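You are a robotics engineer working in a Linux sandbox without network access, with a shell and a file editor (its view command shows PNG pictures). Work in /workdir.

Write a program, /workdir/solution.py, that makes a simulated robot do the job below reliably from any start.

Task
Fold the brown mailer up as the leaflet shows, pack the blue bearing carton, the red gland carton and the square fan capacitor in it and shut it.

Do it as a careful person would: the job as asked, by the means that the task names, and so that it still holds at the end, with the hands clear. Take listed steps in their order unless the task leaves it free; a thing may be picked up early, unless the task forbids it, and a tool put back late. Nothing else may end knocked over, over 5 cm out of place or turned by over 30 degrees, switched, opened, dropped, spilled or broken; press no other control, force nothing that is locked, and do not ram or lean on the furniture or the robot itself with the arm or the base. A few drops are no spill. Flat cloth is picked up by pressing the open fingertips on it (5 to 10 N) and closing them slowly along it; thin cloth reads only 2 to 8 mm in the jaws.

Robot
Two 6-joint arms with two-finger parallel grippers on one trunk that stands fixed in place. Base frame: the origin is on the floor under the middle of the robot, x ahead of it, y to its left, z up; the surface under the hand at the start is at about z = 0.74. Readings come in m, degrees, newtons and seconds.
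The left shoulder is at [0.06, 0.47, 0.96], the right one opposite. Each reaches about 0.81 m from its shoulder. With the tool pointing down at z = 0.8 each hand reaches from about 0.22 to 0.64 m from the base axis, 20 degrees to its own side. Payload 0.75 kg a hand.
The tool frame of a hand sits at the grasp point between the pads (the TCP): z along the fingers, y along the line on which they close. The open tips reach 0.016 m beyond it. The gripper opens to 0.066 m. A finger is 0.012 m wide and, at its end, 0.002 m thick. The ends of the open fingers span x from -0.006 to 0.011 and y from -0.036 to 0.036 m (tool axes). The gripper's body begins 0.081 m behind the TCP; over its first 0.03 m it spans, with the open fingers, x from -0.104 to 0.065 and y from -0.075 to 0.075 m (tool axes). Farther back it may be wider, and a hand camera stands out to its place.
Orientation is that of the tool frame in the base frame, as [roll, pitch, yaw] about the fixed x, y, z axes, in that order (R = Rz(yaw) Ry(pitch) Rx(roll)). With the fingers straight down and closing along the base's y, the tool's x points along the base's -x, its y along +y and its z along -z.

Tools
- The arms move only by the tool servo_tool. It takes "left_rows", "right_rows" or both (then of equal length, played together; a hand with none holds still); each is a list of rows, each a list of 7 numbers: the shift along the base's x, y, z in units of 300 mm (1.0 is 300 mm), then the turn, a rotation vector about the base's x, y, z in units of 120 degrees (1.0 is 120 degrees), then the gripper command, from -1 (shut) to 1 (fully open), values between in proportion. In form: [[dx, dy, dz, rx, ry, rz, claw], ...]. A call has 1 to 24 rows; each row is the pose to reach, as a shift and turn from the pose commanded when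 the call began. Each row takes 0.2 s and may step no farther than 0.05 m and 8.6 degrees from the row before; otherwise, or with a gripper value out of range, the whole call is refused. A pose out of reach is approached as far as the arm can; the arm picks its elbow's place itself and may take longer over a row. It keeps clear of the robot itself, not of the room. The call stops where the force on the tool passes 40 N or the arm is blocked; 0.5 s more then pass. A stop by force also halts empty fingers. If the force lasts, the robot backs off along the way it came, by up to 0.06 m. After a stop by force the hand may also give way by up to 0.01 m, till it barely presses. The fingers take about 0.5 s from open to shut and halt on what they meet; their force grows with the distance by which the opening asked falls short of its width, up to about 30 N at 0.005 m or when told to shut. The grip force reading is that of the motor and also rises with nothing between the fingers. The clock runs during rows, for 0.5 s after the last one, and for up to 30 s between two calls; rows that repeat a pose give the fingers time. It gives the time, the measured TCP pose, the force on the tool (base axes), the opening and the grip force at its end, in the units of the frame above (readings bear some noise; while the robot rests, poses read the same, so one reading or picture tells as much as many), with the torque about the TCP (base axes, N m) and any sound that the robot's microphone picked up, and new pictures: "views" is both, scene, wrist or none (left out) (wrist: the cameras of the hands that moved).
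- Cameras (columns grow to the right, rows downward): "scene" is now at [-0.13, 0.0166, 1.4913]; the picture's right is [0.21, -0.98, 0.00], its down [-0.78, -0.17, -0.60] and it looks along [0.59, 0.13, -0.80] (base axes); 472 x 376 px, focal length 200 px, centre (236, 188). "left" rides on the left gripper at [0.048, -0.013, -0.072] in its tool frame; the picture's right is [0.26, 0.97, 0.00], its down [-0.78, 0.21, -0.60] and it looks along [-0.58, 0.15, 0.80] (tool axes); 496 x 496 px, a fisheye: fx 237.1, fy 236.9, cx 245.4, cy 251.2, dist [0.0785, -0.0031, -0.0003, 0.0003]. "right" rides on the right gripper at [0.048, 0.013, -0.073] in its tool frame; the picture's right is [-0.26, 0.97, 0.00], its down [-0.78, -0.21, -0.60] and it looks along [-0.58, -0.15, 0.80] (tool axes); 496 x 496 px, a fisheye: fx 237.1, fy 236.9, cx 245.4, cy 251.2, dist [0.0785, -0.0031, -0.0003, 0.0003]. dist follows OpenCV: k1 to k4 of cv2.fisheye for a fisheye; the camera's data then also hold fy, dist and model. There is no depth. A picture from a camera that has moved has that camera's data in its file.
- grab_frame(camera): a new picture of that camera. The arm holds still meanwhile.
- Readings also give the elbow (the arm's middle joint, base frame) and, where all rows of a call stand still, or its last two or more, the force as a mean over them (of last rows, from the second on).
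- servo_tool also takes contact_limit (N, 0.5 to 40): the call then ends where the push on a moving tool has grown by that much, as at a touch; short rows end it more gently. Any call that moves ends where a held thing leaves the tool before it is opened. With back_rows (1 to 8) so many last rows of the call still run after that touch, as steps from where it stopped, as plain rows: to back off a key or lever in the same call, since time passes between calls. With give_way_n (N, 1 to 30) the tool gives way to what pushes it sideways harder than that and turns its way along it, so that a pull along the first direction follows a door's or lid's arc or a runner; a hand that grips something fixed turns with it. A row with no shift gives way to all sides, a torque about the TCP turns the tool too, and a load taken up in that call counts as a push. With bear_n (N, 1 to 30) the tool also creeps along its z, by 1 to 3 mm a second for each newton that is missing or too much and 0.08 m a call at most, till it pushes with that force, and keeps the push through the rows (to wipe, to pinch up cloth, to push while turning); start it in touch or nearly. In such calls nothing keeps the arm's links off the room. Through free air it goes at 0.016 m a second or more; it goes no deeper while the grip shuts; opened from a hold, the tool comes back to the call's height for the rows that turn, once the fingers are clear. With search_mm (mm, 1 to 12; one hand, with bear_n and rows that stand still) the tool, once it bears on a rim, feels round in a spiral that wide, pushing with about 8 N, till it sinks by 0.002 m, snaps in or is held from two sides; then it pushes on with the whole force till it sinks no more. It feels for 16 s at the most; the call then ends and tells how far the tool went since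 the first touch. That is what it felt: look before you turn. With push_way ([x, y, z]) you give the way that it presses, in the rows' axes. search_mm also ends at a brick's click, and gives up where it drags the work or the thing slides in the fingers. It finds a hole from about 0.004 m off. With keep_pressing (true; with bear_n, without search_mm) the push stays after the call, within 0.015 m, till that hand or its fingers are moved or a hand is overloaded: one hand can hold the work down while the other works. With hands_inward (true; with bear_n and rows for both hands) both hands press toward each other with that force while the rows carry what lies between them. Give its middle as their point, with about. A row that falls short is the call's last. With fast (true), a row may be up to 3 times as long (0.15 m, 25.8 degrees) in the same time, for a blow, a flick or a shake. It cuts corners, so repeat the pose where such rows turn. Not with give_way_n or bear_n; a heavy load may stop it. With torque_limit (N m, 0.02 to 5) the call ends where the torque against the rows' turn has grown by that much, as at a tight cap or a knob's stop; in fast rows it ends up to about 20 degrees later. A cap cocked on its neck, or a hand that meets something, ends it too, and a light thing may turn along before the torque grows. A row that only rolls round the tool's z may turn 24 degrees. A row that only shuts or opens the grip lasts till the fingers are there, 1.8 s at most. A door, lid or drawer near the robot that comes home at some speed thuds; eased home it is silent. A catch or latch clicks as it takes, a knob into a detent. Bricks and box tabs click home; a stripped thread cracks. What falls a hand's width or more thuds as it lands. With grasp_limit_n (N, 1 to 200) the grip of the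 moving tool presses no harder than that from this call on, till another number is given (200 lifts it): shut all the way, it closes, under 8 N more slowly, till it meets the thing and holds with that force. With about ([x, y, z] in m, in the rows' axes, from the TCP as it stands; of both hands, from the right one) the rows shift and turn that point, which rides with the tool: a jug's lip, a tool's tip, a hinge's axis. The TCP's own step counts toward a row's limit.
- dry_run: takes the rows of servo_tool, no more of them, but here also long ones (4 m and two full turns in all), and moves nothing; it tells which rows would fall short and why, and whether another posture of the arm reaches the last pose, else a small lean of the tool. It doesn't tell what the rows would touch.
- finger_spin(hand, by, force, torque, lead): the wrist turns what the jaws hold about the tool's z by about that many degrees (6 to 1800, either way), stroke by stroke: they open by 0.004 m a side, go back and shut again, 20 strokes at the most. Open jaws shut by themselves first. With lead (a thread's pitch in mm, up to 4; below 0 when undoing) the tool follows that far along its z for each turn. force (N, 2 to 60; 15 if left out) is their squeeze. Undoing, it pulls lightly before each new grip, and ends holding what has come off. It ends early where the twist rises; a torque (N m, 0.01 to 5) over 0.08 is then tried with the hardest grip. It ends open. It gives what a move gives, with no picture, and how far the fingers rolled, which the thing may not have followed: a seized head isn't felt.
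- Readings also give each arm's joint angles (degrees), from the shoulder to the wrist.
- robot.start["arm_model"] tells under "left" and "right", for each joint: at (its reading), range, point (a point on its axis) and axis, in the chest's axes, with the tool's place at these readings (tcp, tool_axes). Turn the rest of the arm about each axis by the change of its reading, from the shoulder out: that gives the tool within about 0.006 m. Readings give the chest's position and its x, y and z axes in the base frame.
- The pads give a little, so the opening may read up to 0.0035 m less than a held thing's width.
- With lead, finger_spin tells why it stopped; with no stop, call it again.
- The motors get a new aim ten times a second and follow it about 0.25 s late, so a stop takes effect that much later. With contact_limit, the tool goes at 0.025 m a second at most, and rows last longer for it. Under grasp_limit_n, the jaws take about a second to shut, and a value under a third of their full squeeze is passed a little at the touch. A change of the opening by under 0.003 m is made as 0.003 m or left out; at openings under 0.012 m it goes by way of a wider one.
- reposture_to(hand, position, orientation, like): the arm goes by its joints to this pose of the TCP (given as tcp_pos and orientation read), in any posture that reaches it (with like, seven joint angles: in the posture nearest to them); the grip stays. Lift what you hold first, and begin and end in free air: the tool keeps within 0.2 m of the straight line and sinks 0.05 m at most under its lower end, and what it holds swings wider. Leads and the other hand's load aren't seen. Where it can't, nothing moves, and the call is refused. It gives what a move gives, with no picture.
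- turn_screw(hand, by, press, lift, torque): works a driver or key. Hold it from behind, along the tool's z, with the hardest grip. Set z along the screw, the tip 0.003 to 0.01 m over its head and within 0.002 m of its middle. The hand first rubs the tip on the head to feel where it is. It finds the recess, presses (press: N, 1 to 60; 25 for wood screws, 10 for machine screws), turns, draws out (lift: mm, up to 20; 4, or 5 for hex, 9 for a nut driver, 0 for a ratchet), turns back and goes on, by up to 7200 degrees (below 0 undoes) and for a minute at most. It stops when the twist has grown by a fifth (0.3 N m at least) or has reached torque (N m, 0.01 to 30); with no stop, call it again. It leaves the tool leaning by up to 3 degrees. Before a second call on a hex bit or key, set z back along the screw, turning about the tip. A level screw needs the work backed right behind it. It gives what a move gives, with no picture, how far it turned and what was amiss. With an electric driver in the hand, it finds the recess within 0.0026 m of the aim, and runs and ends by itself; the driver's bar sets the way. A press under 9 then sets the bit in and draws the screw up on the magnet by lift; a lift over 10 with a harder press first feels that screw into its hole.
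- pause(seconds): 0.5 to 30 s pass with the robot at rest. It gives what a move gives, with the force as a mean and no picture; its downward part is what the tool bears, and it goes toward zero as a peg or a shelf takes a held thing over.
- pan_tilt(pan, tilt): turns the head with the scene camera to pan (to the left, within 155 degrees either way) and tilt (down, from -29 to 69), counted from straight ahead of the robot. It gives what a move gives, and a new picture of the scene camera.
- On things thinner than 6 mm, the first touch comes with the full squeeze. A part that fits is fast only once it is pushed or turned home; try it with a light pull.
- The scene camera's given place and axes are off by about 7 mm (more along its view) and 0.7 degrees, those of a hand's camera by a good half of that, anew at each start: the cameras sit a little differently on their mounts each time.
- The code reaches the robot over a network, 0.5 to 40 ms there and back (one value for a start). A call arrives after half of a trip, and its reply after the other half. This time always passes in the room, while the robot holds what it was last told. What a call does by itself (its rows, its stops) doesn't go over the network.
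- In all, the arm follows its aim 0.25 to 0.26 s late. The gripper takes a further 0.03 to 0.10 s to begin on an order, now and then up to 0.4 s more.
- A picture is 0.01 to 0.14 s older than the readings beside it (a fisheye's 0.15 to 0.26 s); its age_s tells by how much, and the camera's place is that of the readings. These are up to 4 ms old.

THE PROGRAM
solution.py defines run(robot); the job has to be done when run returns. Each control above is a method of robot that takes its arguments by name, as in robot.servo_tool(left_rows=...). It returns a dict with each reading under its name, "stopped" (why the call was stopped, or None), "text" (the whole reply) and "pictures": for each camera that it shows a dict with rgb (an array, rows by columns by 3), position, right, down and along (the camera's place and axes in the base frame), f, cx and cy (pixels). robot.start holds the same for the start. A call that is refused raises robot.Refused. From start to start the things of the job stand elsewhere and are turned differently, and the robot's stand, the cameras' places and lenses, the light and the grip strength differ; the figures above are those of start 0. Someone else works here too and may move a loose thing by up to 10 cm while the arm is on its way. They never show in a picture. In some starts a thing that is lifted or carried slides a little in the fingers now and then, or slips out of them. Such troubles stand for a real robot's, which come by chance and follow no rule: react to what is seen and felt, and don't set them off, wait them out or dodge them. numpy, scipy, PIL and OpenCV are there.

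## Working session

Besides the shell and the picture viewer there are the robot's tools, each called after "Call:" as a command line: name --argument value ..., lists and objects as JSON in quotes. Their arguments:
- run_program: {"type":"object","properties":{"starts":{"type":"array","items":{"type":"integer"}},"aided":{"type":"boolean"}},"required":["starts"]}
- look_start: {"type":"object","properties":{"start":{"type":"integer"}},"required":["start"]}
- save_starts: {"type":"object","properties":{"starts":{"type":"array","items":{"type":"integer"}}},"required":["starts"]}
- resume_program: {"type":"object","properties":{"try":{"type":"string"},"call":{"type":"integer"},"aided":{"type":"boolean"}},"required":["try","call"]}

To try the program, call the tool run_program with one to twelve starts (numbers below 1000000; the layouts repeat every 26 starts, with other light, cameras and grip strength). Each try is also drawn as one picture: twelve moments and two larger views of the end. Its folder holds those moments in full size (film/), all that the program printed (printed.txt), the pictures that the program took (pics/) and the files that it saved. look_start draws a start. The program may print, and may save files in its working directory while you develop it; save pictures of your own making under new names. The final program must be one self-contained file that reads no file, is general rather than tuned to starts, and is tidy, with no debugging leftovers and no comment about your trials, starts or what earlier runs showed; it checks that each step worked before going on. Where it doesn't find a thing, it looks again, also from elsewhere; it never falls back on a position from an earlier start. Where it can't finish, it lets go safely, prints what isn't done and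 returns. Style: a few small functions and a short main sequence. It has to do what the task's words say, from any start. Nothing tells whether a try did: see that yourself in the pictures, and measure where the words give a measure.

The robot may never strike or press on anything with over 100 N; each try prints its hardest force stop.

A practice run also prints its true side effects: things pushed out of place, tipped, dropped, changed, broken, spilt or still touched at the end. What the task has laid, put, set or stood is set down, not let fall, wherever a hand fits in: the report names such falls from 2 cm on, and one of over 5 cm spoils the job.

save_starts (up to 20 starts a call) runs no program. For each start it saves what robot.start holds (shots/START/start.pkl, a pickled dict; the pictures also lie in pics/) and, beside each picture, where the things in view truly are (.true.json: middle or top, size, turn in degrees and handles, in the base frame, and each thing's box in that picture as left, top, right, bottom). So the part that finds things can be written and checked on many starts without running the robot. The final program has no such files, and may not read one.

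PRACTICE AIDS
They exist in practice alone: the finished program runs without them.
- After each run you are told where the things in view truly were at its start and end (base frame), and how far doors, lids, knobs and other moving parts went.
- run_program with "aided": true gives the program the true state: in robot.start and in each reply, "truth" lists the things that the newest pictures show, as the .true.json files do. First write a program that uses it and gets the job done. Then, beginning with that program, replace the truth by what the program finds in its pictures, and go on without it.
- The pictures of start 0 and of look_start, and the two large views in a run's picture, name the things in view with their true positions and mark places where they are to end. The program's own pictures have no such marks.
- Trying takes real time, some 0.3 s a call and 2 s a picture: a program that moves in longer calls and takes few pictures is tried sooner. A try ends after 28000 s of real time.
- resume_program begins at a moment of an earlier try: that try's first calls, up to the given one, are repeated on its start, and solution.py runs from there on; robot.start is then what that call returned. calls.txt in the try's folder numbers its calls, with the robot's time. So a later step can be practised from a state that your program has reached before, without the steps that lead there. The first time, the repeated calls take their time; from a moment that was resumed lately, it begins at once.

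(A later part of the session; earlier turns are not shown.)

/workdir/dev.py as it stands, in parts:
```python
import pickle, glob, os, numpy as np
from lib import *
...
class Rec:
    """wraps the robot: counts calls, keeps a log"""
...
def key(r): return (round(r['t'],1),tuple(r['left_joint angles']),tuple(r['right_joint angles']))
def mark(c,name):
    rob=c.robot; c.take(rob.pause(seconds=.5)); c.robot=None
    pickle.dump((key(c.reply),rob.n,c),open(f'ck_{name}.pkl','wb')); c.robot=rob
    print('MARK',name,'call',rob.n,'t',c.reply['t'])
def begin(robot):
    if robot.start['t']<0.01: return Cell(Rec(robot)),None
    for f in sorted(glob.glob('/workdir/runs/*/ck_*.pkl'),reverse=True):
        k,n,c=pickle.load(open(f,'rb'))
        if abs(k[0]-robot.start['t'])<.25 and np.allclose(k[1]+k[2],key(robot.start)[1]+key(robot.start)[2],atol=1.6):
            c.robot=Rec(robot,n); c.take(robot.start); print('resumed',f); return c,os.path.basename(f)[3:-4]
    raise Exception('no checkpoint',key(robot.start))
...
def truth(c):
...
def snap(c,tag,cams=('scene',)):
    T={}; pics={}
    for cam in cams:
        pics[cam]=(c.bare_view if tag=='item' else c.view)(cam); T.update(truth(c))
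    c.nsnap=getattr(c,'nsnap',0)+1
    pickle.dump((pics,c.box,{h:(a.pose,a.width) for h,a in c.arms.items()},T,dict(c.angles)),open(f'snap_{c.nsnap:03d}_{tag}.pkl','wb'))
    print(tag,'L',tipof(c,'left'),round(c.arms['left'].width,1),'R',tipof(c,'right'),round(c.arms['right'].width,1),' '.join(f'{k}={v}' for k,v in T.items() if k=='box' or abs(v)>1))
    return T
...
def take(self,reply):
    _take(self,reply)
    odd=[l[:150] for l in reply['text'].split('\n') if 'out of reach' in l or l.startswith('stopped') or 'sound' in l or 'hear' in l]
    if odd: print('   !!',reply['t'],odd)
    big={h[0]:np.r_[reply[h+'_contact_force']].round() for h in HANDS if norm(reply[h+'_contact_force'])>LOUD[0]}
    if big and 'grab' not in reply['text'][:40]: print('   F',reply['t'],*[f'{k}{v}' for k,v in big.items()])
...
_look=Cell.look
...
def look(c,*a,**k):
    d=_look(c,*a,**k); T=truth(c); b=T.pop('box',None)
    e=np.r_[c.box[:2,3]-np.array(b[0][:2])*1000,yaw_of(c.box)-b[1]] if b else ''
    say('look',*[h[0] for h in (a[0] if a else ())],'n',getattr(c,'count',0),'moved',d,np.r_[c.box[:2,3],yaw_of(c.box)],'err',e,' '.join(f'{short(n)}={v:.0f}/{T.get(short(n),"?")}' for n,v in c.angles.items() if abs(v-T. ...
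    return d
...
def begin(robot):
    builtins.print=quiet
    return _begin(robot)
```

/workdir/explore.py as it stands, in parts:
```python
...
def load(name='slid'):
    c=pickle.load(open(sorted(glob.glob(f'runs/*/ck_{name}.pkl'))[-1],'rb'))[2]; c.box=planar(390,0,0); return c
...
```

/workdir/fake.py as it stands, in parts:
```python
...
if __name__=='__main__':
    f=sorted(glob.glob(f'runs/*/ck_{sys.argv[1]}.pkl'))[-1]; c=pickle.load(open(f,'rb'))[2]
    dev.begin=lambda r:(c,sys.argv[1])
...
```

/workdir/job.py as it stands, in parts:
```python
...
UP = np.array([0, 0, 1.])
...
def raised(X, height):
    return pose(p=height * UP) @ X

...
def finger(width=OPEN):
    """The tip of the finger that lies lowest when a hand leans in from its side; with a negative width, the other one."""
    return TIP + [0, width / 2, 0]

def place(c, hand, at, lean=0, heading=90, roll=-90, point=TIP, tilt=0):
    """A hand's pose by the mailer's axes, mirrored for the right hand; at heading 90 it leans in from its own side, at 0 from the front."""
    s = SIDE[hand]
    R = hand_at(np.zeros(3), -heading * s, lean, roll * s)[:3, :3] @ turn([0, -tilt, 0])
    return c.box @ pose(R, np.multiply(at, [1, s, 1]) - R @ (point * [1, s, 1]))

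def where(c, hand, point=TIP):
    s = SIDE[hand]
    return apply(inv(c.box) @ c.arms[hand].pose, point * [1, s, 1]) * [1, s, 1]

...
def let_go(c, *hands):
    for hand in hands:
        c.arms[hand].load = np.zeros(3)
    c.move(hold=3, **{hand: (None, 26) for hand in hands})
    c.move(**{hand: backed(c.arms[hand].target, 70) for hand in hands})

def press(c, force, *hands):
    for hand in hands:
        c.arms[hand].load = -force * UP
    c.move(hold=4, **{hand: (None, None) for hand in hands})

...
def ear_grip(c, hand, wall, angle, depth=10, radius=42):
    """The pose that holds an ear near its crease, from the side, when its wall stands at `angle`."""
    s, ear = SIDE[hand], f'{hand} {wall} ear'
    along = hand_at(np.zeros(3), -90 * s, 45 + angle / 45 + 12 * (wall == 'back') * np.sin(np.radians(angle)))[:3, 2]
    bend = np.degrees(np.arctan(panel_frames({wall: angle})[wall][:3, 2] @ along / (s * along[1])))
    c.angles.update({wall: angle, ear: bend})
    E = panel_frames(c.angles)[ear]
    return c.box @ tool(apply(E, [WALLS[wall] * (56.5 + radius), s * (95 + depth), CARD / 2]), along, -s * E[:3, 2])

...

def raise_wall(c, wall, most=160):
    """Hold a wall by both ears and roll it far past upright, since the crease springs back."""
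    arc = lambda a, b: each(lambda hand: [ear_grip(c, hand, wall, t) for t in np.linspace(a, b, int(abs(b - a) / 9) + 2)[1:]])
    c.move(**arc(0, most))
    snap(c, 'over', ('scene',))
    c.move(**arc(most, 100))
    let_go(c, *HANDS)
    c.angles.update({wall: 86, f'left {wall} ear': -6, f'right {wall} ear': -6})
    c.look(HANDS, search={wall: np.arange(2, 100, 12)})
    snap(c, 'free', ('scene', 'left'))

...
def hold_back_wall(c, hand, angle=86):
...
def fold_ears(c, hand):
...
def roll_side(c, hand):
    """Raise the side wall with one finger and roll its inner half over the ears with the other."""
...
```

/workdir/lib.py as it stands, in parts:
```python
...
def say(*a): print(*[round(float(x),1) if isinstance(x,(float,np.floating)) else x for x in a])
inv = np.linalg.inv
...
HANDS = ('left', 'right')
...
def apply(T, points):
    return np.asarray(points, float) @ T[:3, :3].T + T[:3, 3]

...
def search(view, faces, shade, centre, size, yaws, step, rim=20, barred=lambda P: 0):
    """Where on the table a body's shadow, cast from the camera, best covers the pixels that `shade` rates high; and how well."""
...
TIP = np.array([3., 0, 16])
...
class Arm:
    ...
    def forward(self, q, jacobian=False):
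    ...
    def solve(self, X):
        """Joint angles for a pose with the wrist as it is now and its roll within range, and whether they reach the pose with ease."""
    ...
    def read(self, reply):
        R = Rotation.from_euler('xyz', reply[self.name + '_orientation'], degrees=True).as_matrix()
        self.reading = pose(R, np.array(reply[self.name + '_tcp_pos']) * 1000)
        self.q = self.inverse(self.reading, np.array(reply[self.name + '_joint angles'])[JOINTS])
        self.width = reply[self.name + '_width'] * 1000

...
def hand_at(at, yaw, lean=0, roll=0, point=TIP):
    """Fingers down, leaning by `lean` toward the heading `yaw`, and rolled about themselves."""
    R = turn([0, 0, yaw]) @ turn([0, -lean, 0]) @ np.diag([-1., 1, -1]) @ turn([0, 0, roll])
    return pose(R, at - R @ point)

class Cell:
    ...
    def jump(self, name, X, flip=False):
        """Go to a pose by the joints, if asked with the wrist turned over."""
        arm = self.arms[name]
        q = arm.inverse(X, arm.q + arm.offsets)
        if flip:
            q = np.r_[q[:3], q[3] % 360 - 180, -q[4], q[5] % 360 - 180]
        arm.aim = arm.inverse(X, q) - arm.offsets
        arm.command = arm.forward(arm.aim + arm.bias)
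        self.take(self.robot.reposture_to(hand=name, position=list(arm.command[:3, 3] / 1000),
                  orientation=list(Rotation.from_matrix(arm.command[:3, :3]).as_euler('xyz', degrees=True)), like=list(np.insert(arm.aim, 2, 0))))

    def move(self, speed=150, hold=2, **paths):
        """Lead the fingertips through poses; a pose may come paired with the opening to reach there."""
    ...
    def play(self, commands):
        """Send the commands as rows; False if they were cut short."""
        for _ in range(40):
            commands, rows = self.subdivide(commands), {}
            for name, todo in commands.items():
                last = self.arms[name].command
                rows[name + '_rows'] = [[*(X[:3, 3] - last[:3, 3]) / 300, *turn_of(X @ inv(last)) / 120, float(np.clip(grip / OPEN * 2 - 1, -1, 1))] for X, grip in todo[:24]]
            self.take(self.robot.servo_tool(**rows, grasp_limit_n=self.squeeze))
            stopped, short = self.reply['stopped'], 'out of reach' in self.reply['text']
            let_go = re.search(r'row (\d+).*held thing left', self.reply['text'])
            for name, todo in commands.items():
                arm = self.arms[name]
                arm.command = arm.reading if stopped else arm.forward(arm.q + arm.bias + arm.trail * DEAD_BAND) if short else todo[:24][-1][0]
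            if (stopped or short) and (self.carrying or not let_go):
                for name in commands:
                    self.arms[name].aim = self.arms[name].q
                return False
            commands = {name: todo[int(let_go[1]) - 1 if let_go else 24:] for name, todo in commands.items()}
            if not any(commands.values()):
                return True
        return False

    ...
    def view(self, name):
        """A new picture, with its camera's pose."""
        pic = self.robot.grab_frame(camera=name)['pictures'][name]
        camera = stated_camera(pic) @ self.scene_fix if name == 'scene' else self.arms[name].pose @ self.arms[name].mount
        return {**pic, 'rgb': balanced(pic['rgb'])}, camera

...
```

View /workdir/v/a.png

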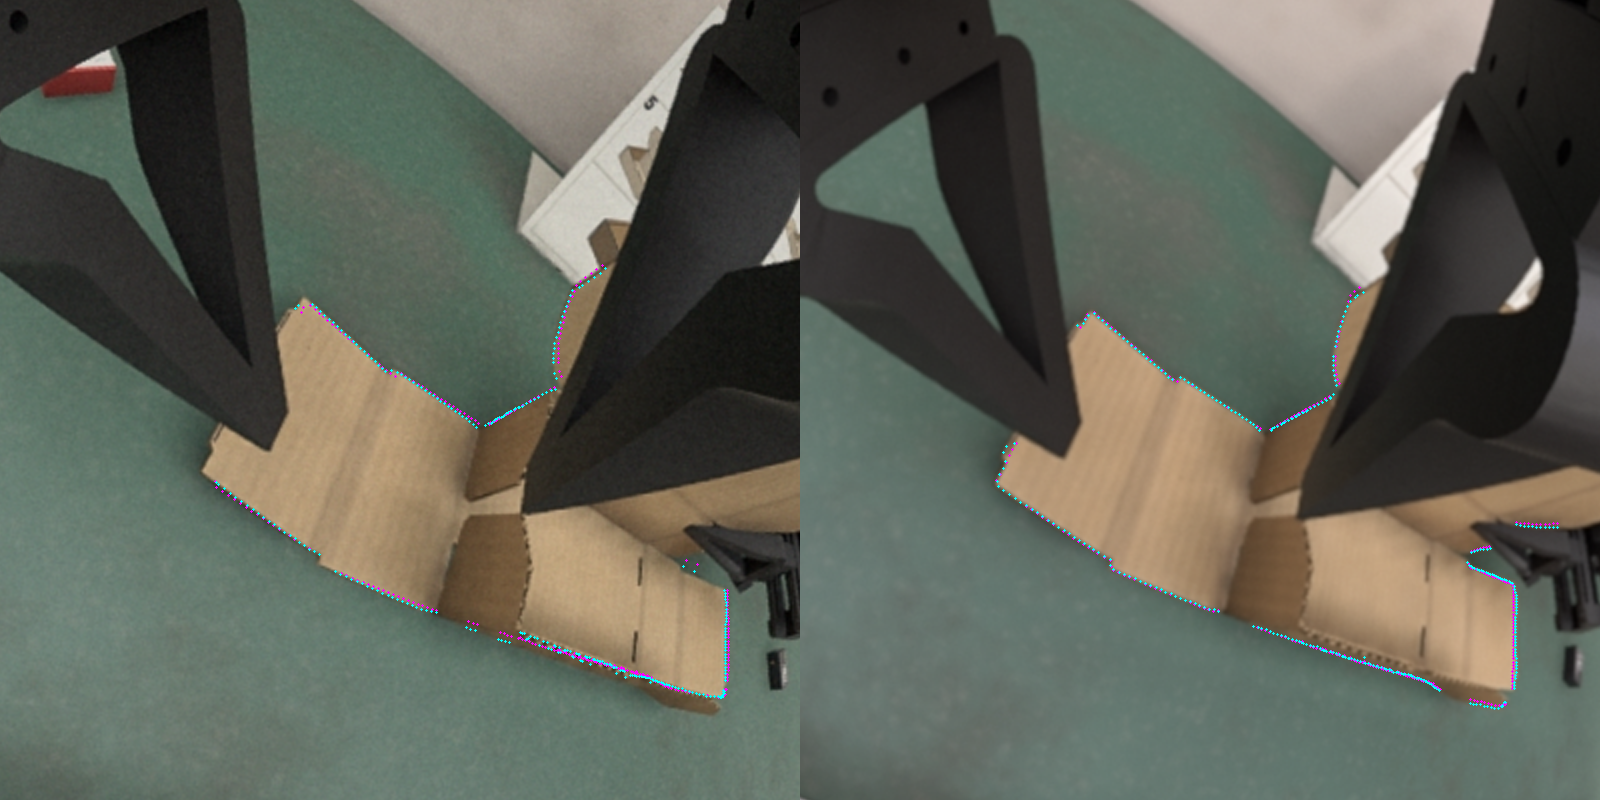

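```bash
cd /workdir && python3 - <<'EOF'
s=open('dev.py').read()
s=s.replace("""    d=_look(c,*a,**k); T=truth(c); b=T.pop('box',None)
""","""    prior=(c.box,dict(c.angles)); views={}; T={}
    for h in ('scene',*HANDS):
        pic,cam=c.view(h); views[h]=({**pic,'rgb':np.clip(pic['rgb'],0,255).astype(np.uint8)},cam); T.update(truth(c))
    c.view=lambda h:({**views[h][0],'rgb':views[h][0]['rgb'].astype(np.float32)},views[h][1])
    d=_look(c,*a,**k); del c.view
    c.nlook=getattr(c,'nlook',0)+1
    pickle.dump((views,prior,a,k,dict(T),c.box,{h:(x.pose,x.width) for h,x in c.arms.items()},traceback.extract_stack()[-2].name),open(f'look_{c.nlook:03d}.pkl','wb'))
    b=T.pop('box',None)
""").replace("import pickle, glob, os,","import pickle, glob, os, traceback,")
open('dev.py','w').write(s)
EOF
cat > solution.py <<'EOF'
import sys; sys.path.insert(0,'/workdir')
from job import *
import dev
def run(robot):
    c,at=dev.begin(robot); hand='left'; arm=c.arms[hand]
    hold_back_wall(c,'right'); fold_ears(c,hand); mark(c,'ears7')
    c.clicks=0
    roll_side(c,hand); mark(c,'pinched7'); snap(c,'pinched')
    for sq,f,dz in ((8,6,2),(8,12,2),(5,12,0),(5,16,2),(3,16,0)):
        c.squeeze=sq; arm.load=-f*UP
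        c.move(30,hold=4,**{hand:(raised(arm.target,-dz),0)}); snap(c,f'drag{sq}_{f}'); say(c.reply['left_contact_force'],c.reply['left_grip_force'])
    c.squeeze=200; press(c,7,hand); snap(c,'tight')
    let_go(c,hand); snap(c,'free',('scene','left'))
EOF
```

```text
(no output)
```

Call:
resume_program --try "047_start7" --call 318 --aided true

```text
start 7: the program crashed; ended at 431 s after 0 calls; force stops 0; side effects: none; picture: runs/048_start7/film.png
truly, at the start (base frame, m): brown mailer middle [0.309, 0.089, 0.741], turned -80.0 degrees; blue bearing carton middle [0.272, 0.487, 0.748], turned 62.0 degrees; brown mailer inside top [0.313, 0.09, 0.743], turned -80.0 degrees; red gland carton middle [0.478, 0.32, 0.749], turned -165.0 degrees; square fan capacitor middle [0.406, -0.389, 0.748], turned 164.0 degrees; brown mailer right wall top middle [0.338, -0.073, 0.741], turned to 0.0 degrees (shut 90.0, open 0.0); brown mailer right outer wall middle [0.332, -0.039, 0.741], turned to -0.0 degrees (shut 90.0, open 0.0); brown mailer right inner wall middle [0.344, -0.107, 0.741], turned to 0.0 degrees (shut 90.0, open 0.0); brown mailer right back ear middle [0.415, -0.013, 0.741], turned to 0.0 degrees (shut 90.0, open 0.0); brown mailer right front ear middle [0.245, -0.044, 0.741], turned to -0.0 degrees (shut 90.0, open 0.0); brown mailer right lid wing middle [0.5, 0.012, 0.741], turned to 0.0 degrees (shut 90.0, open 0.0); brown mailer back wall middle [0.396, 0.105, 0.741], turned to -0.0 degrees (shut 90.0, open 0.0); brown mailer front wall middle [0.222, 0.074, 0.741], turned to 0.0 degrees (shut 90.0, open 0.0); brown mailer lid middle [0.481, 0.12, 0.741], turned to -0.0 degrees (shut 90.0, open 0.0); brown mailer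 left inner wall middle [0.274, 0.285, 0.741], turned to 0.0 degrees (shut 90.0, open 0.0); brown mailer left back ear middle [0.373, 0.223, 0.741], turned to 0.0 degrees (shut 90.0, open 0.0)
truly, at the end (base frame, m): brown mailer middle [0.396, 0.009, 0.741], turned -90.0 degrees; blue bearing carton middle [0.272, 0.487, 0.748], turned 62.0 degrees; brown mailer inside top [0.4, 0.009, 0.743], turned -90.0 degrees; red gland carton middle [0.397, 0.44, 0.749], turned -164.0 degrees; square fan capacitor middle [0.393, -0.449, 0.748], turned 164.0 degrees; brown mailer left front ear middle [0.331, 0.129, 0.77], turned to -9.7 degrees (shut 90.0, open 0.0); brown mailer left inner wall middle [0.397, 0.207, 0.75], turned to 14.5 degrees (shut 90.0, open 0.0); brown mailer right inner wall middle [0.394, -0.189, 0.752], turned to 17.2 degrees (shut 90.0, open 0.0); brown mailer left wall top middle [0.397, 0.174, 0.742], turned to 0.1 degrees (shut 90.0, open 0.0); brown mailer right front ear middle [0.329, -0.11, 0.77], turned to -9.2 degrees (shut 90.0, open 0.0); brown mailer right wall top middle [0.394, -0.156, 0.742], turned to 0.0 degrees (shut 90.0, open 0.0); brown mailer left outer wall middle [0.397, 0.139, 0.742], turned to 0.3 degrees (shut 90.0, open 0.0); brown mailer right outer wall middle [0.395, -0.121, 0.742], turned to 0.5 degrees (shut 90.0, open 0.0); brown mailer left lid wing middle [0.497, 0.118, 0.851], turned to 0.3 degrees (shut 90.0, open 0.0); brown mailer left back ear middle [0.467, 0.128, 0.769], turned to -5.3 degrees (shut 90.0, open 0.0); brown mailer right lid wing middle [0.495, -0.102, 0.851], turned to 1.3 degrees (shut 90.0, open 0.0)
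truly, parts that move: brown mailer right wall top turns from 90 (shut) to 0 (open) degrees: 0 at the start, -0.4 to 2.7 on the way, 0 at the end; brown mailer right outer wall turns from 90 (shut) to 0 (open) degrees: -0 at the start, -0.1 to 2.2 on the way, 0.5 at the end; brown mailer right inner wall turns from 90 (shut) to 0 (open) degrees: 0 at the start, 0 to 43.5 on the way, 17.2 at the end; brown mailer right back ear turns from 90 (shut) to 0 (open) degrees: 0 at the start, -33.5 to 44.9 on the way, -4.6 at the end; brown mailer right front ear turns from 90 (shut) to 0 (open) degrees: -0 at the start, -38.1 to 42.8 on the way, -9.2 at the end; brown mailer right lid wing turns from 90 (shut) to 0 (open) degrees: 0 at the start, 0 to 1.8 on the way, 1.3 at the end; brown mailer back wall turns from 90 (shut) to 0 (open) degrees: -0 at the start, -0.1 to 149.9 on the way, 71 at the end; brown mailer front wall turns from 90 (shut) to 0 (open) degrees: 0 at the start, -0.1 to 150.6 on the way, 80.8 at the end
```

```bash
cd /workdir; cat > lg <<'EOF'
#!/bin/bash
# lg RUN [from-pattern]
f=$(ls -d runs/$1*/log.txt); for x in $f; do echo "== $x"; sed -n "/${2:-.}/,/${3:-NEVER}/p" $x | sed 's/box=//; s/[LR]\(front\|back\)E=\(89\|90\)[0-9.]* *//g; s/[LR]wing=[01]\.[0-9] *//g; s/stopped in row//; s/; the commanded pose is now the measured one//' | cut -c1-${W:-215}; done
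EOF
chmod +x lg; ./lg 048
```

```text
== runs/048_start7/log.txt
Traceback (most recent call last):

  File "<frozen runpy>", line 203, in _run_module_as_main

  File "<frozen runpy>", line 88, in _run_code


  File "solution.py", line 5, in run
    c,at=dev.begin(robot); hand='left'; arm=c.arms[hand]
         ~~~~~~~~~^^^^^^^

  File "/workdir/dev.py", line 91, in begin
    return _begin(robot)

  File "/workdir/dev.py", line 25, in begin
    raise Exception('no checkpoint',key(robot.start))

Exception: ('no checkpoint', (430.8, (23.7, 5.1, 0.0, 127.3, 53.6, 43.5, -8.3), (16.0, 8.2, 0.0, 134.0, 73.4, 50.7, -43.0)))
```

```bash
cd /workdir && grep -n '' runs/047_start7/calls.txt | sed -n '315,322p' | cut -c1-150; python3 -c "
import pickle,lib
k,n,c=pickle.load(open('runs/047_start7/ck_s5.pkl','rb')); print(k,n)"; grep -c '' runs/047_start7/calls.txt; grep -n pause runs/047_start7/calls.txt | cut -c1-80; grep MARK runs/047_start7/log.txt
```

```text
315:315 424.1 s grab_frame
316:316 428.9 s servo_tool
317:317 430.4 s servo_tool
318:318 431.4 s pause
319:319 435.6 s servo_tool
320:320 436.7 s servo_tool
321:321 437.8 s servo_tool
322:322 438.9 s servo_tool
(431.4, (23.8, 5.0, 0.0, 127.3, 53.7, 43.3, -8.5), (16.0, 8.2, 0.0, 134.1, 73.8, 50.6, -43.4)) 318
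396
46:46 54.4 s pause
143:143 168.1 s pause
181:181 222.9 s pause
260:260 341.2 s pause
318:318 431.4 s pause
MARK s1 call 46 t 54.4
MARK s2 call 143 t 168.1
MARK s3 call 181 t 222.9
MARK s4 call 260 t 341.2
MARK s5 call 318 t 431.4
```

```bash
cd /workdir && python3 - <<'EOF'
s=open('dev.py').read()
a=s.index("    for f in sorted(glob.glob('/workdir/runs/*/ck_*.pkl')"); b=s.index("SH={")
s=s[:a]+'''    best=[]; me=key(robot.start)
    for f in glob.glob('/workdir/runs/*/ck_*.pkl'):
        if os.path.getmtime(f)<os.path.getmtime('/workdir/job_046.py'): continue
        k,n,c=pickle.load(open(f,'rb')); best.append((abs(k[0]-me[0])+abs(np.subtract(k[1]+k[2],me[1]+me[2])).max(),f,n,c))
    d,f,n,c=min(best,key=lambda b:b[0])
    assert d<6,(d,f)
    c.robot=Rec(robot,n); c.take(robot.start); print('resumed',f,d); return c,os.path.basename(f)[3:-4]
'''+s[b:]
open('dev.py','w').write(s)
s=open('solution.py').read()
s=s.replace("    hold_back_wall(","    c.look(HANDS,['back'])\n    hold_back_wall(")
open('solution.py','w').write(s)
EOF
./lg 047_start7 'MARK s3' 'MARK s5'
```

```text
== runs/047_start7/log.txt
MARK s3 call 181 t 222.9
look l n 107 moved 5.7 [354.7   9.8   0. ] err [1.7 1.8 0. ] 
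shut 61.4 [81.7 86.2  3.2] [ 80.  147.6   0.7]
tipped 57.9 [80.8 87.1  4.2] [ 79.1 137.6  32.5] [-1.6, 13.1, 20.1]
look r n 116 moved 5.1 [354.8   5.6   0.7] err [ 2.8  0.6 -0.3] 
shut 62.1 [81.4 86.   2.8] [ 80.7 148.    0.4]
tipped 56.3 [80.3 88.6  3.8] [ 79.4 137.6  31.5] [-3.6, -16.4, 21.0]
look l r n 471 moved 6.1 [356.1  11.5   0.6] err [ 3.1  0.5 -0.4] LbackE=14/13.0 RbackE=13/13.2
pinch 4.8 1.9
over L [ 21.1 105.4  22.8] 3.2 R [  23.9 -101.5   29.3] 3.2 ([0.349, 0.021, 0.743], -1.0, 1) RbackE=-33.5 LbackE=-38.2 Rinner=17.3 Linner=14.5 back=149.9
look l r n 516 moved 11.2 [347.8  18.    0.1] err [ 2.8 -2.   0.1] back=77/?
free L [ 57.2 159.6  81.3] 26.2 R [  59.9 -172.8   80.1] 25.9 ([0.345, 0.02, 0.741], 0.0, 0) LbackE=-5.0 RbackE=-4.5 Rinner=17.3 Linner=14.5
look l r n 99 moved 3.6 [348.   21.4   0.2] err [3.  1.4 0.2] 
look l r n 285 moved 4.4 [386.6   1.2  -0.5] err [3.6 2.2 0.5] 
MARK s4 call 260 t 341.2
look l n 106 moved 0.8 [386.6   1.8  -0.7] err [3.6 2.8 0.3] 
shut 61.8 [-79.6  84.5   2.9] [-79.2 146.3   1.4]
tipped 58.2 [-79.5  85.3   4.1] [-79.4 135.2  34.1] [-7.7, 16.5, 18.8]
look r n 96 moved 4.4 [388.   -2.2  -0.5] err [ 3.   0.8 -0.5] LfrontE=10/14.5
shut 63.0 [-80.5  84.2   2.5] [-80.  147.1   1.1]
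tipped 55.7 [-80.2  87.7   3.2] [-80.5 135.2  32.2] [-2.3, -10.7, 17.4]
look l r n 343 moved 9.7 [391.    6.5  -0.9] err [4.  1.5 0.1] LfrontE=15/14.5 RfrontE=16/14.3
pinch 9.0 3.5
over L [-16.6 106.2  23.1] 3.8 R [-19.2 -99.5  31.3] 2.6 ([0.393, 0.018, 0.741], 1.0, 0) RfrontE=-38.6 LfrontE=-46.3 Rinner=17.2 LbackE=-5.2 Linner=14.5 RbackE=-4.1 front=151.7
look l r n 194 moved 12.3 [396.9  16.4  -0.4] err [ 2.9  1.4 -0.4] RfrontE=-6/-10.5 front=81/?
free L [-55.5 147.2  93. ] 25.9 R [ -58.4 -166.    92.5] 25.9 ([0.394, 0.015, 0.741], 0.0, 0) LfrontE=-9.4 RfrontE=-10.5 Rinner=17.2 Linner=14.5 LbackE=-5.3 RbackE=-4.2
MARK s5 call 318 t 431.4
```

Call:
resume_program --try "047_start7" --call 318 --aided true

```text
start 7: the program ran to its end; ended at 554 s after 97 calls; force stops 0; side effects: spares box back is still touched; spares box right back ear is still touched; picture: runs/049_start7/film.png
truly, at the start (base frame, m): brown mailer middle [0.309, 0.089, 0.741], turned -80.0 degrees; blue bearing carton middle [0.272, 0.487, 0.748], turned 62.0 degrees; brown mailer inside top [0.313, 0.09, 0.743], turned -80.0 degrees; red gland carton middle [0.478, 0.32, 0.749], turned -165.0 degrees; square fan capacitor middle [0.406, -0.389, 0.748], turned 164.0 degrees; brown mailer right wall top middle [0.338, -0.073, 0.741], turned to 0.0 degrees (shut 90.0, open 0.0); brown mailer right outer wall middle [0.332, -0.039, 0.741], turned to -0.0 degrees (shut 90.0, open 0.0); brown mailer right inner wall middle [0.344, -0.107, 0.741], turned to 0.0 degrees (shut 90.0, open 0.0); brown mailer right back ear middle [0.415, -0.013, 0.741], turned to 0.0 degrees (shut 90.0, open 0.0); brown mailer right front ear middle [0.245, -0.044, 0.741], turned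 to -0.0 degrees (shut 90.0, open 0.0); brown mailer right lid wing middle [0.5, 0.012, 0.741], turned to 0.0 degrees (shut 90.0, open 0.0); brown mailer back wall middle [0.396, 0.105, 0.741], turned to -0.0 degrees (shut 90.0, open 0.0); brown mailer front wall middle [0.222, 0.074, 0.741], turned to 0.0 degrees (shut 90.0, open 0.0); brown mailer lid middle [0.481, 0.12, 0.741], turned to -0.0 degrees (shut 90.0, open 0.0); brown mailer left inner wall middle [0.274, 0.285, 0.741], turned to 0.0 degrees (shut 90.0, open 0.0); brown mailer left back ear middle [0.373, 0.223, 0.741], turned to 0.0 degrees (shut 90.0, open 0.0)
truly, at the end (base frame, m): brown mailer middle [0.393, 0.006, 0.743], turned -89.0 degrees; blue bearing carton middle [0.272, 0.487, 0.748], turned 62.0 degrees; brown mailer inside top [0.397, 0.006, 0.744], turned -89.0 degrees; red gland carton middle [0.397, 0.44, 0.749], turned -164.0 degrees; square fan capacitor middle [0.393, -0.449, 0.748], turned 164.0 degrees; brown mailer right back ear middle [0.454, -0.114, 0.771], turned to -5.3 degrees (shut 90.0, open 0.0); brown mailer left inner wall middle [0.392, 0.114, 0.813], turned to 66.5 degrees (shut 90.0, open 0.0); brown mailer right lid wing middle [0.455, -0.105, 0.86], turned to 1.1 degrees (shut 90.0, open 0.0); brown mailer left front ear middle [0.355, 0.1, 0.778], turned to 88.9 degrees (shut 90.0, open 0.0); brown mailer left wall top middle [0.392, 0.143, 0.797], turned to 37.9 degrees (shut 90.0, open 0.0); brown mailer right outer wall middle [0.394, -0.124, 0.742], turned to 0.7 degrees (shut 90.0, open 0.0); brown mailer left outer wall middle [0.392, 0.123, 0.769], turned to 51.8 degrees (shut 90.0, open 0.0); brown mailer left back ear middle [0.425, 0.102, 0.775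], turned to 86.9 degrees (shut 90.0, open 0.0); brown mailer back wall middle [0.451, 0.006, 0.774], turned to 87.5 degrees (shut 90.0, open 0.0); brown mailer left lid wing middle [0.453, 0.115, 0.862], turned to 0.3 degrees (shut 90.0, open 0.0); brown mailer right wall top middle [0.395, -0.159, 0.742], turned to 0.0 degrees (shut 90.0, open 0.0)
truly, parts that move: brown mailer right wall top turns from 90 (shut) to 0 (open) degrees: 0 at the start, 0 to 0 on the way, 0 at the end; brown mailer right outer wall turns from 90 (shut) to 0 (open) degrees: -0 at the start, -0 to 0.7 on the way, 0.7 at the end; brown mailer right inner wall turns from 90 (shut) to 0 (open) degrees: 0 at the start, 0 to 17.2 on the way, 17.2 at the end; brown mailer right back ear turns from 90 (shut) to 0 (open) degrees: 0 at the start, -5.3 to 0 on the way, -5.3 at the end; brown mailer right front ear turns from 90 (shut) to 0 (open) degrees: -0 at the start, -9.3 to -0 on the way, -9.3 at the end; brown mailer right lid wing turns from 90 (shut) to 0 (open) degrees: 0 at the start, 0 to 1.3 on the way, 1.1 at the end; brown mailer back wall turns from 90 (shut) to 0 (open) degrees: -0 at the start, -0 to 88.3 on the way, 87.5 at the end; brown mailer front wall turns from 90 (shut) to 0 (open) degrees: 0 at the start, 0 to 90.5 on the way, 81.9 at the end
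```

```bash
cd /workdir; ./lg 049
```

```text
== runs/049_start7/log.txt
resumed /workdir/runs/047_start7/ck_s5.pkl 0.9999999999999645
look l r n 488 moved 6.1 [399.4  11.1  -0.5] err [ 3.4  2.1 -0.5] back=68/?
pinch 1.9
look l n 207 moved 3.8 [399.2   7.5  -0.3] err [ 3.2 -0.5 -0.3] front=98/79.7
swept L [41.2 57.5 35. ] 0.0 R [ 57.1 -83.6  46.6] 1.9 ([0.395, 0.006, 0.741], 0.0, 0) LbackE=169.0 RbackE=-4.6 back=87.9 LfrontE=-9.7
pinch L [-54.3  62.   24.9] 11.2 R [ 57.3 -84.4  46.7] 1.9 ([0.396, 0.006, 0.742], 0.0, 0) LfrontE=171.7 RbackE=-4.7 front=90.3 LbackE=86.9 back=88.2
look l n 294 moved 0.8 [399.4   7.2  -0.6] err [ 3.4  1.2 -0.6] front=110/80.1
ears L [-61.7 202.5 131.9] 49.9 R [ 57.5 -83.8  46.7] 1.9 ([0.396, 0.006, 0.741], 0.0, 0) RbackE=-5.1 back=88.3 Rinner=17.2 RfrontE=-9.2 Linner=14.4 front=80.1
pinch L [-54.6  59.4  26.9] 8.0 R [ 57.7 -84.1  46.7] 1.9 ([0.396, 0.006, 0.741], 0.0, 0) LfrontE=172.0 RbackE=-5.1 front=90.5 LbackE=86.8 back=88.2
wild {'front': 112, 'left back ear': 107}
look l n 303 moved 0.6 [399.3   6.7  -0.5] err [ 3.3  0.7 -0.5] front=113/80.1
ears L [-60.  200.3 133.9] 49.6 R [ 57.7 -83.5  46.7] 1.9 ([0.396, 0.006, 0.741], 0.0, 0) RbackE=-5.3 back=88.3 Rinner=17.2 RfrontE=-9.3 Linner=14.4 front=80.1
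MARK ears7 call 376 t 512.2
pinch 8.6
shut L [-12.7  94.   33.4] 8.6 R [ 57.5 -84.1  46.7] 1.9 ([0.395, 0.005, 0.741], 0.0, 0) Linner=113.9 Louter=90.1 Ltop=66.0 RbackE=-5.3 back=88.1
MARK pinched7 call 398 t 541.4
pinched L [-12.6  94.5  32.7] 9.0 R [ 57.6 -84.2  46.7] 1.9 ([0.395, 0.005, 0.741], 0.0, 0) Linner=112.1 Louter=90.4 Ltop=67.9 RbackE=-5.3 back=88.1
drag8_6 L [-12.   94.5  30.2] 9.6 R [ 57.7 -84.3  46.7] 1.9 ([0.395, 0.005, 0.741], 0.0, 0) Linner=112.1 Louter=90.4 Ltop=67.9 RbackE=-5.3 back=88.1
[-5.7, 10.0, 14.3] 9.7
drag8_12 L [-12.4  94.9  24.8] 9.6 R [ 57.7 -84.3  46.7] 1.9 ([0.395, 0.005, 0.741], 0.0, 0) Linner=112.1 Louter=90.4 Ltop=67.9 RbackE=-5.3 back=88.1 front=82.2
[4.1, -1.0, 15.1] 8.9
drag5_12 L [-14.2  94.8  21.1] 9.6 R [ 57.5 -84.1  46.7] 1.9 ([0.395, 0.005, 0.741], 0.0, 0) Linner=112.1 Louter=90.3 Ltop=67.9 RbackE=-5.3 back=88.1 front=82.3
[1.7, -0.6, 10.7] 6.1
drag5_16 L [-17.7  95.   13.7] 9.9 R [ 57.5 -83.9  46.5] 1.9 ([0.395, 0.005, 0.741], 0.0, 0) Louter=90.3 Linner=112.1 RbackE=-5.3 Ltop=67.9 back=88.1 front=82.3
[0.1, 1.2, 8.6] 5.9
drag3_16 L [-18.1  95.1  13. ] 9.9 R [ 57.4 -83.8  46.5] 1.9 ([0.395, 0.005, 0.741], 0.0, 0) Louter=90.2 Linner=112.1 RbackE=-5.3 Ltop=67.9 back=88.1 front=82.3
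[4.8, -5.2, 8.5] 4.4
tight L [-18.1  95.1  13.2] 9.0 R [ 57.5 -83.9  46.5] 1.9 ([0.395, 0.005, 0.742], 0.0, 0) Louter=90.4 Linner=112.4 RbackE=-5.3 Ltop=67.6 back=88.1 front=82.3
free L [-38.5  87.7  89.1] 26.6 R [ 56.6 -83.1  46.7] 1.9 ([0.393, 0.006, 0.743], 1.0, 1) RbackE=-5.3 Linner=66.5 LfrontE=88.9 Ltop=37.9 Louter=51.8 LbackE=86.9 back=87.5
```

```bash
cd /workdir && python3 - <<'EOF'
s=open('lib.py').read()
def rep(a,b):
    global s
    assert s.count(a)==1,a
    s=s.replace(a,b)
rep("""        arm.command = arm.forward(arm.aim + arm.bias)
        self.take(self.robot.reposture_to(hand=name, position=list(arm.command[:3, 3] / 1000),
                  orientation=list(Rotation.from_matrix(arm.command[:3, :3]).as_euler('xyz', degrees=True)), like=list(np.insert(arm.aim, 2, 0))))
""","""        self.order(arm, arm.forward(arm.aim + arm.bias), arm.aim)

    def order(self, arm, command, like):
        \"\"\"Command a pose outright, where rows only give shifts from the last command.\"\"\"
        arm.command, angles = command, Rotation.from_matrix(command[:3, :3]).as_euler('xyz', degrees=True)
        self.take(self.robot.reposture_to(hand=arm.name, position=list(command[:3, 3] / 1000), orientation=list(angles), like=list(np.insert(like, 2, 0))))
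""")
a=s.index("            stopped, short = self.reply"); b=s.index("            if not any(commands.values()):")
s=s[:a]+"""            cut = self.reply['stopped'] or 'out of reach' in self.reply['text']
            slip = None if self.carrying else re.search(r'row (\\d+).*held thing left', self.reply['text'])
            for name, todo in commands.items():
                arm = self.arms[name]
                if slip:
                    self.order(arm, todo[int(slip[1]) - 1][0], arm.q)
                elif cut:
                    arm.aim = arm.q
                    self.order(arm, arm.forward(arm.q + arm.bias), arm.q)
                else:
                    arm.command = todo[:24][-1][0]
            if cut and not slip:
                return False
            commands = {name: todo[int(slip[1]) - 1 if slip else 24:] for name, todo in commands.items()}
"""+s[b:]
open('lib.py','w').write(s)
EOF
cat > solution.py <<'EOF'
import sys; sys.path.insert(0,'/workdir')
from job import *
import dev
def run(robot):
    c,at=dev.begin(robot); hand='left'; arm=c.arms[hand]
    pivot = where(c, hand, finger(arm.width))
    def rock(lean,sq):
        c.squeeze=sq; c.move(hold=3,**{hand:(None,0)})
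        c.move(hold=3, **{hand: (place(c, hand, pivot, lean, point=finger(arm.width), tilt=20), 0)}); snap(c,f'rock{lean}_{sq}')
    arm.load=-4*UP
    for k in range(4):
        rock(8,4); rock(-6,200)
    c.order(arm,arm.command,arm.q); snap(c,'order'); say(c.reply['text'][:200])
    press(c,7,hand); snap(c,'tight')
    let_go(c,hand); snap(c,'free',('scene','left'))
EOF
```

```text
(no output)
```

Call:
resume_program --try "049_start7" --call 398 --aided true

```text
start 7: the program ran to its end; ended at 573 s after 32 calls; force stops 0; side effects: spares box back is still touched; spares box right back ear is still touched; picture: runs/050_start7/film.png
truly, at the start (base frame, m): brown mailer middle [0.309, 0.089, 0.741], turned -80.0 degrees; blue bearing carton middle [0.272, 0.487, 0.748], turned 62.0 degrees; brown mailer inside top [0.313, 0.09, 0.743], turned -80.0 degrees; red gland carton middle [0.478, 0.32, 0.749], turned -165.0 degrees; square fan capacitor middle [0.406, -0.389, 0.748], turned 164.0 degrees; brown mailer right wall top middle [0.338, -0.073, 0.741], turned to 0.0 degrees (shut 90.0, open 0.0); brown mailer right outer wall middle [0.332, -0.039, 0.741], turned to -0.0 degrees (shut 90.0, open 0.0); brown mailer right inner wall middle [0.344, -0.107, 0.741], turned to 0.0 degrees (shut 90.0, open 0.0); brown mailer right back ear middle [0.415, -0.013, 0.741], turned to 0.0 degrees (shut 90.0, open 0.0); brown mailer right front ear middle [0.245, -0.044, 0.741], turned to -0.0 degrees (shut 90.0, open 0.0); brown mailer right lid wing middle [0.5, 0.012, 0.741], turned to 0.0 degrees (shut 90.0, open 0.0); brown mailer back wall middle [0.396, 0.105, 0.741], turned to -0.0 degrees (shut 90.0, open 0.0); brown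 mailer front wall middle [0.222, 0.074, 0.741], turned to 0.0 degrees (shut 90.0, open 0.0); brown mailer lid middle [0.481, 0.12, 0.741], turned to -0.0 degrees (shut 90.0, open 0.0); brown mailer left inner wall middle [0.274, 0.285, 0.741], turned to 0.0 degrees (shut 90.0, open 0.0); brown mailer left back ear middle [0.373, 0.223, 0.741], turned to 0.0 degrees (shut 90.0, open 0.0)
truly, at the end (base frame, m): brown mailer middle [0.392, 0.007, 0.743], turned -89.0 degrees; blue bearing carton middle [0.272, 0.487, 0.748], turned 62.0 degrees; brown mailer inside top [0.396, 0.007, 0.745], turned -89.0 degrees; red gland carton middle [0.397, 0.44, 0.749], turned -164.0 degrees; square fan capacitor middle [0.393, -0.449, 0.748], turned 164.0 degrees; brown mailer right back ear middle [0.453, -0.113, 0.771], turned to -5.3 degrees (shut 90.0, open 0.0); brown mailer left inner wall middle [0.391, 0.113, 0.81], turned to 68.9 degrees (shut 90.0, open 0.0); brown mailer right lid wing middle [0.455, -0.105, 0.859], turned to 1.1 degrees (shut 90.0, open 0.0); brown mailer left front ear middle [0.354, 0.102, 0.779], turned to 87.5 degrees (shut 90.0, open 0.0); brown mailer left wall top middle [0.39, 0.143, 0.798], turned to 41.8 degrees (shut 90.0, open 0.0); brown mailer right outer wall middle [0.393, -0.123, 0.742], turned to 0.9 degrees (shut 90.0, open 0.0); brown mailer left outer wall middle [0.39, 0.124, 0.77], turned to 51.9 degrees (shut 90.0, open 0.0); brown mailer back wall middle [0.45, 0.007, 0.775], turned to 87.3 degrees (shut 90.0, open 0.0); brown mailer left lid wing middle [0.452, 0.116, 0.863], turned to 0.3 degrees (shut 90.0, open 0.0); brown mailer left back ear middle [0.424, 0.103, 0.776], turned to 86.9 degrees (shut 90.0, open 0.0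); brown mailer right wall top middle [0.394, -0.158, 0.742], turned to 0.0 degrees (shut 90.0, open 0.0)
truly, parts that move: brown mailer right wall top turns from 90 (shut) to 0 (open) degrees: 0 at the start, 0 to 0 on the way, 0 at the end; brown mailer right outer wall turns from 90 (shut) to 0 (open) degrees: -0 at the start, -0 to 0.9 on the way, 0.9 at the end; brown mailer right inner wall turns from 90 (shut) to 0 (open) degrees: 0 at the start, 0 to 17.2 on the way, 17.2 at the end; brown mailer right back ear turns from 90 (shut) to 0 (open) degrees: 0 at the start, -5.3 to 0 on the way, -5.3 at the end; brown mailer right front ear turns from 90 (shut) to 0 (open) degrees: -0 at the start, -9.3 to -0 on the way, -9.3 at the end; brown mailer right lid wing turns from 90 (shut) to 0 (open) degrees: 0 at the start, 0 to 1.3 on the way, 1.1 at the end; brown mailer back wall turns from 90 (shut) to 0 (open) degrees: -0 at the start, -0 to 88.3 on the way, 87.3 at the end; brown mailer front wall turns from 90 (shut) to 0 (open) degrees: 0 at the start, 0 to 90.5 on the way, 82 at the end
```

```bash
cd /workdir; ./lg 050; tail -12 runs/050*/calls.txt
```

```text
== runs/050_start7/log.txt
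resumed /workdir/runs/049_start7/ck_pinched7.pkl 0.0
rock8_4 L [-16.1  95.7  29.6] 10.2 R [ 55.1 -81.8  46.6] 1.9 ([0.392, 0.007, 0.742], 0.0, 0) Linner=112.9 Louter=90.1 Ltop=66.8 RbackE=-5.3 back=88.1
rock-6_200 L [-15.5  97.3  29.2] 9.0 R [ 54.9 -81.8  46.6] 1.9 ([0.393, 0.007, 0.742], 0.0, 0) Linner=109.2 Louter=90.4 Ltop=70.8 RbackE=-5.3 back=88.0 front=82.4
rock8_4 L [-16.4  95.9  28.1] 10.2 R [ 54.9 -81.8  46.6] 1.9 ([0.392, 0.007, 0.742], 0.0, 0) Linner=112.3 Louter=90.0 Ltop=67.5 RbackE=-5.3 back=87.9
rock-6_200 L [-15.4  96.7  28.6] 9.0 R [ 55.2 -82.2  46.6] 1.9 ([0.393, 0.007, 0.742], 0.0, 0) Linner=107.2 Louter=90.4 Ltop=72.9 RbackE=-5.3 back=87.9 front=82.5
rock8_4 L [-17.4  96.9  27.8] 10.2 R [ 54.2 -80.9  46.6] 1.9 ([0.391, 0.008, 0.742], 0.0, 0) Linner=112.9 Louter=90.1 Ltop=66.9 RbackE=-5.3 back=87.8
rock-6_200 L [-15.4  96.7  28.4] 9.0 R [ 55.3 -82.3  46.7] 1.9 ([0.393, 0.007, 0.742], 0.0, 0) Linner=107.2 Louter=90.4 Ltop=72.9 RbackE=-5.3 back=87.8 front=82.5
rock8_4 L [-17.1  96.9  27.3] 9.9 R [ 54.2 -81.   46.7] 1.9 ([0.392, 0.008, 0.742], 0.0, 0) Linner=117.0 Louter=90.3 Ltop=62.7 RbackE=-5.3 back=87.8
rock-6_200 L [-15.4  96.5  28.7] 9.0 R [ 55.5 -82.5  46.6] 1.9 ([0.393, 0.007, 0.742], 0.0, 1) Linner=107.4 Louter=90.4 Ltop=72.8 RbackE=-5.3 back=87.8 front=82.5
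order L [-15.4  96.5  28.7] 9.0 R [ 55.6 -82.6  46.6] 1.9 ([0.393, 0.007, 0.742], 0.0, 1) Linner=107.4 Louter=90.4 Ltop=72.8 RbackE=-5.3 back=87.8 front=82.6
t: 567.9
left_tcp_pos: [0.3797, 0.1078, 0.7831]
left_orientation: [175.5, 16.4, -173.8]
left_contact_force: [-3.1, 6.6, 4.9]
left_moment: [-0.61, 0.23, 0.14]
left_width: 0.009
left_grip_force: 33.7
le
tight L [-15.4  96.4  28.6] 9.0 R [ 55.6 -82.6  46.6] 1.9 ([0.393, 0.007, 0.742], 0.0, 1) Linner=107.4 Louter=90.4 Ltop=72.8 RbackE=-5.3 back=87.8 front=82.6
free L [-39.   87.7  98.2] 25.9 R [ 55.4 -82.4  46.6] 1.9 ([0.392, 0.007, 0.743], 1.0, 1) RbackE=-5.3 Linner=68.9 LfrontE=87.5 Ltop=41.8 Louter=51.9 back=87.3 LbackE=86.9
419 564.1 s grab_frame
420 565.4 s servo_tool
421 567.1 s servo_tool
422 567.2 s grab_frame
423 567.9 s reposture_to
424 567.9 s grab_frame
425 569.5 s servo_tool
426 569.5 s grab_frame
427 571.1 s servo_tool
428 572.6 s servo_tool
429 572.6 s grab_frame
430 572.6 s grab_frame
```

```bash
cd /workdir
python3 - <<'EOF'
s=open('job.py').read()
def rep(a,b):
    global s
    assert s.count(a)==1,a
    s=s.replace(a,b)
rep("""    along = hand_at(np.zeros(3), -90 * s, 45 + angle / 45 + 12 * (wall == 'back') * np.sin(np.radians(angle)))[:3, 2]
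""","""    lean = np.interp(angle, [0, 100, 125, 170], [45, 47, 42, 16]) if wall == 'front' else 45 + angle / 45 + 12 * np.sin(np.radians(angle))
    along = hand_at(np.zeros(3), -90 * s, lean)[:3, 2]
""")
rep("def raise_wall(c, wall, most=160):","def raise_wall(c, wall):")
rep("    c.move(**arc(0, most))\n","    most = 174 if wall == 'front' else 160\n    c.move(**arc(0, most))\n")
open('job.py','w').write(s)
EOF
cp sol_main.py solution.py; sed -i "s#glob.glob(f'runs/\*/ck_{sys.argv\[1\]}.pkl'))\[-1\]#glob.glob(f'runs/*/ck_{sys.argv[1]}.pkl'))[-1]#" fake.py; UNTIL=5 python3 fake.py s4 -v; python3 -c "
import pickle,job
from job import *
c=pickle.load(open('runs/047_start7/ck_s4.pkl','rb'))[2]
for a in (0,45,90,110,125,140,150,160,170,174):
    X=ear_grip(c,'left','front',a); print(a,round(c.angles['left front ear']),apply(inv(c.box)@X,TIP),c.arms['left'].solve(X))
"
```

```text
  pinch_ears:301 {'l rail/left inner': 6, 'r rail/right inner': 6}
  pinch_ears:302 {'l finger/left front ear': 7, 'r finger/right front ear': 7, 'l rail/left inner': 6, 'r rail/right inner': 6}
  pinch:57 {'l finger/left front ear': 5, 'l rail/left inner': 6, 'r finger/right front ear': 5, 'r rail/right inner': 6}
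  raise_wall:309 {'l finger/left front ear': 0, 'r finger/right front ear': 0, 'l IK': 41, 'r IK': 43}
  raise_wall:311 {'l IK': 34, 'l finger/front': 4, 'l finger/left front ear': 0, 'r IK': 36, 'r finger/front': 4, 'r finger/right front ear': 0}
  let_go:64 {'l finger/left front ear': 8, 'r finger/right front ear': 8}
MARK s5 38
0 45 [-98.5 102.1   8.6] (array([ 42.4,  32.3, 127. , 109.9,  34.1, -62. ]), np.True_)
45 34 [-82.2 103.2  35.2] (array([ 39.9,  28.7, 125.8, 101.3,  34.5, -18.3]), np.True_)
90 0 [-56.5 105.   43.5] (array([ 36.8,  29.2, 122.5,  95.3,  36.2,  40.4]), np.True_)
110 -19 [-45.2 104.5  42.1] (array([ 36.6,  29.6, 119.9,  90.1,  34.9,  72.9]), np.True_)
125 -32 [-36.8 103.4  39. ] (array([ 37.1,  30. , 117.3,  82.9,  32.8,  99.6]), np.True_)
140 -49 [-29.2 101.5  34.3] (array([ 39.8,  30. , 111.9,  60.5,  29.2, 142.6]), np.True_)
150 -59 [-24.4 100.2  29.9] (array([ 41.7,  31. , 107.7,  44.4,  29.8, 169.2]), np.False_)
160 -67 [-20.2  98.9  24.5] (array([  43.5,   32.7,  103.3,   30.3,   32.5, -168.9]), np.False_)
170 -74 [-16.8  97.8  18.2] (array([  45.3,   34.9,   98.5,   19.1,   36.6, -152.5]), np.True_)
174 -74 [-15.7  97.8  15.4] (array([  45.2,   35.4,   98.3,   19.2,   36.4, -151.6]), np.True_)
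```

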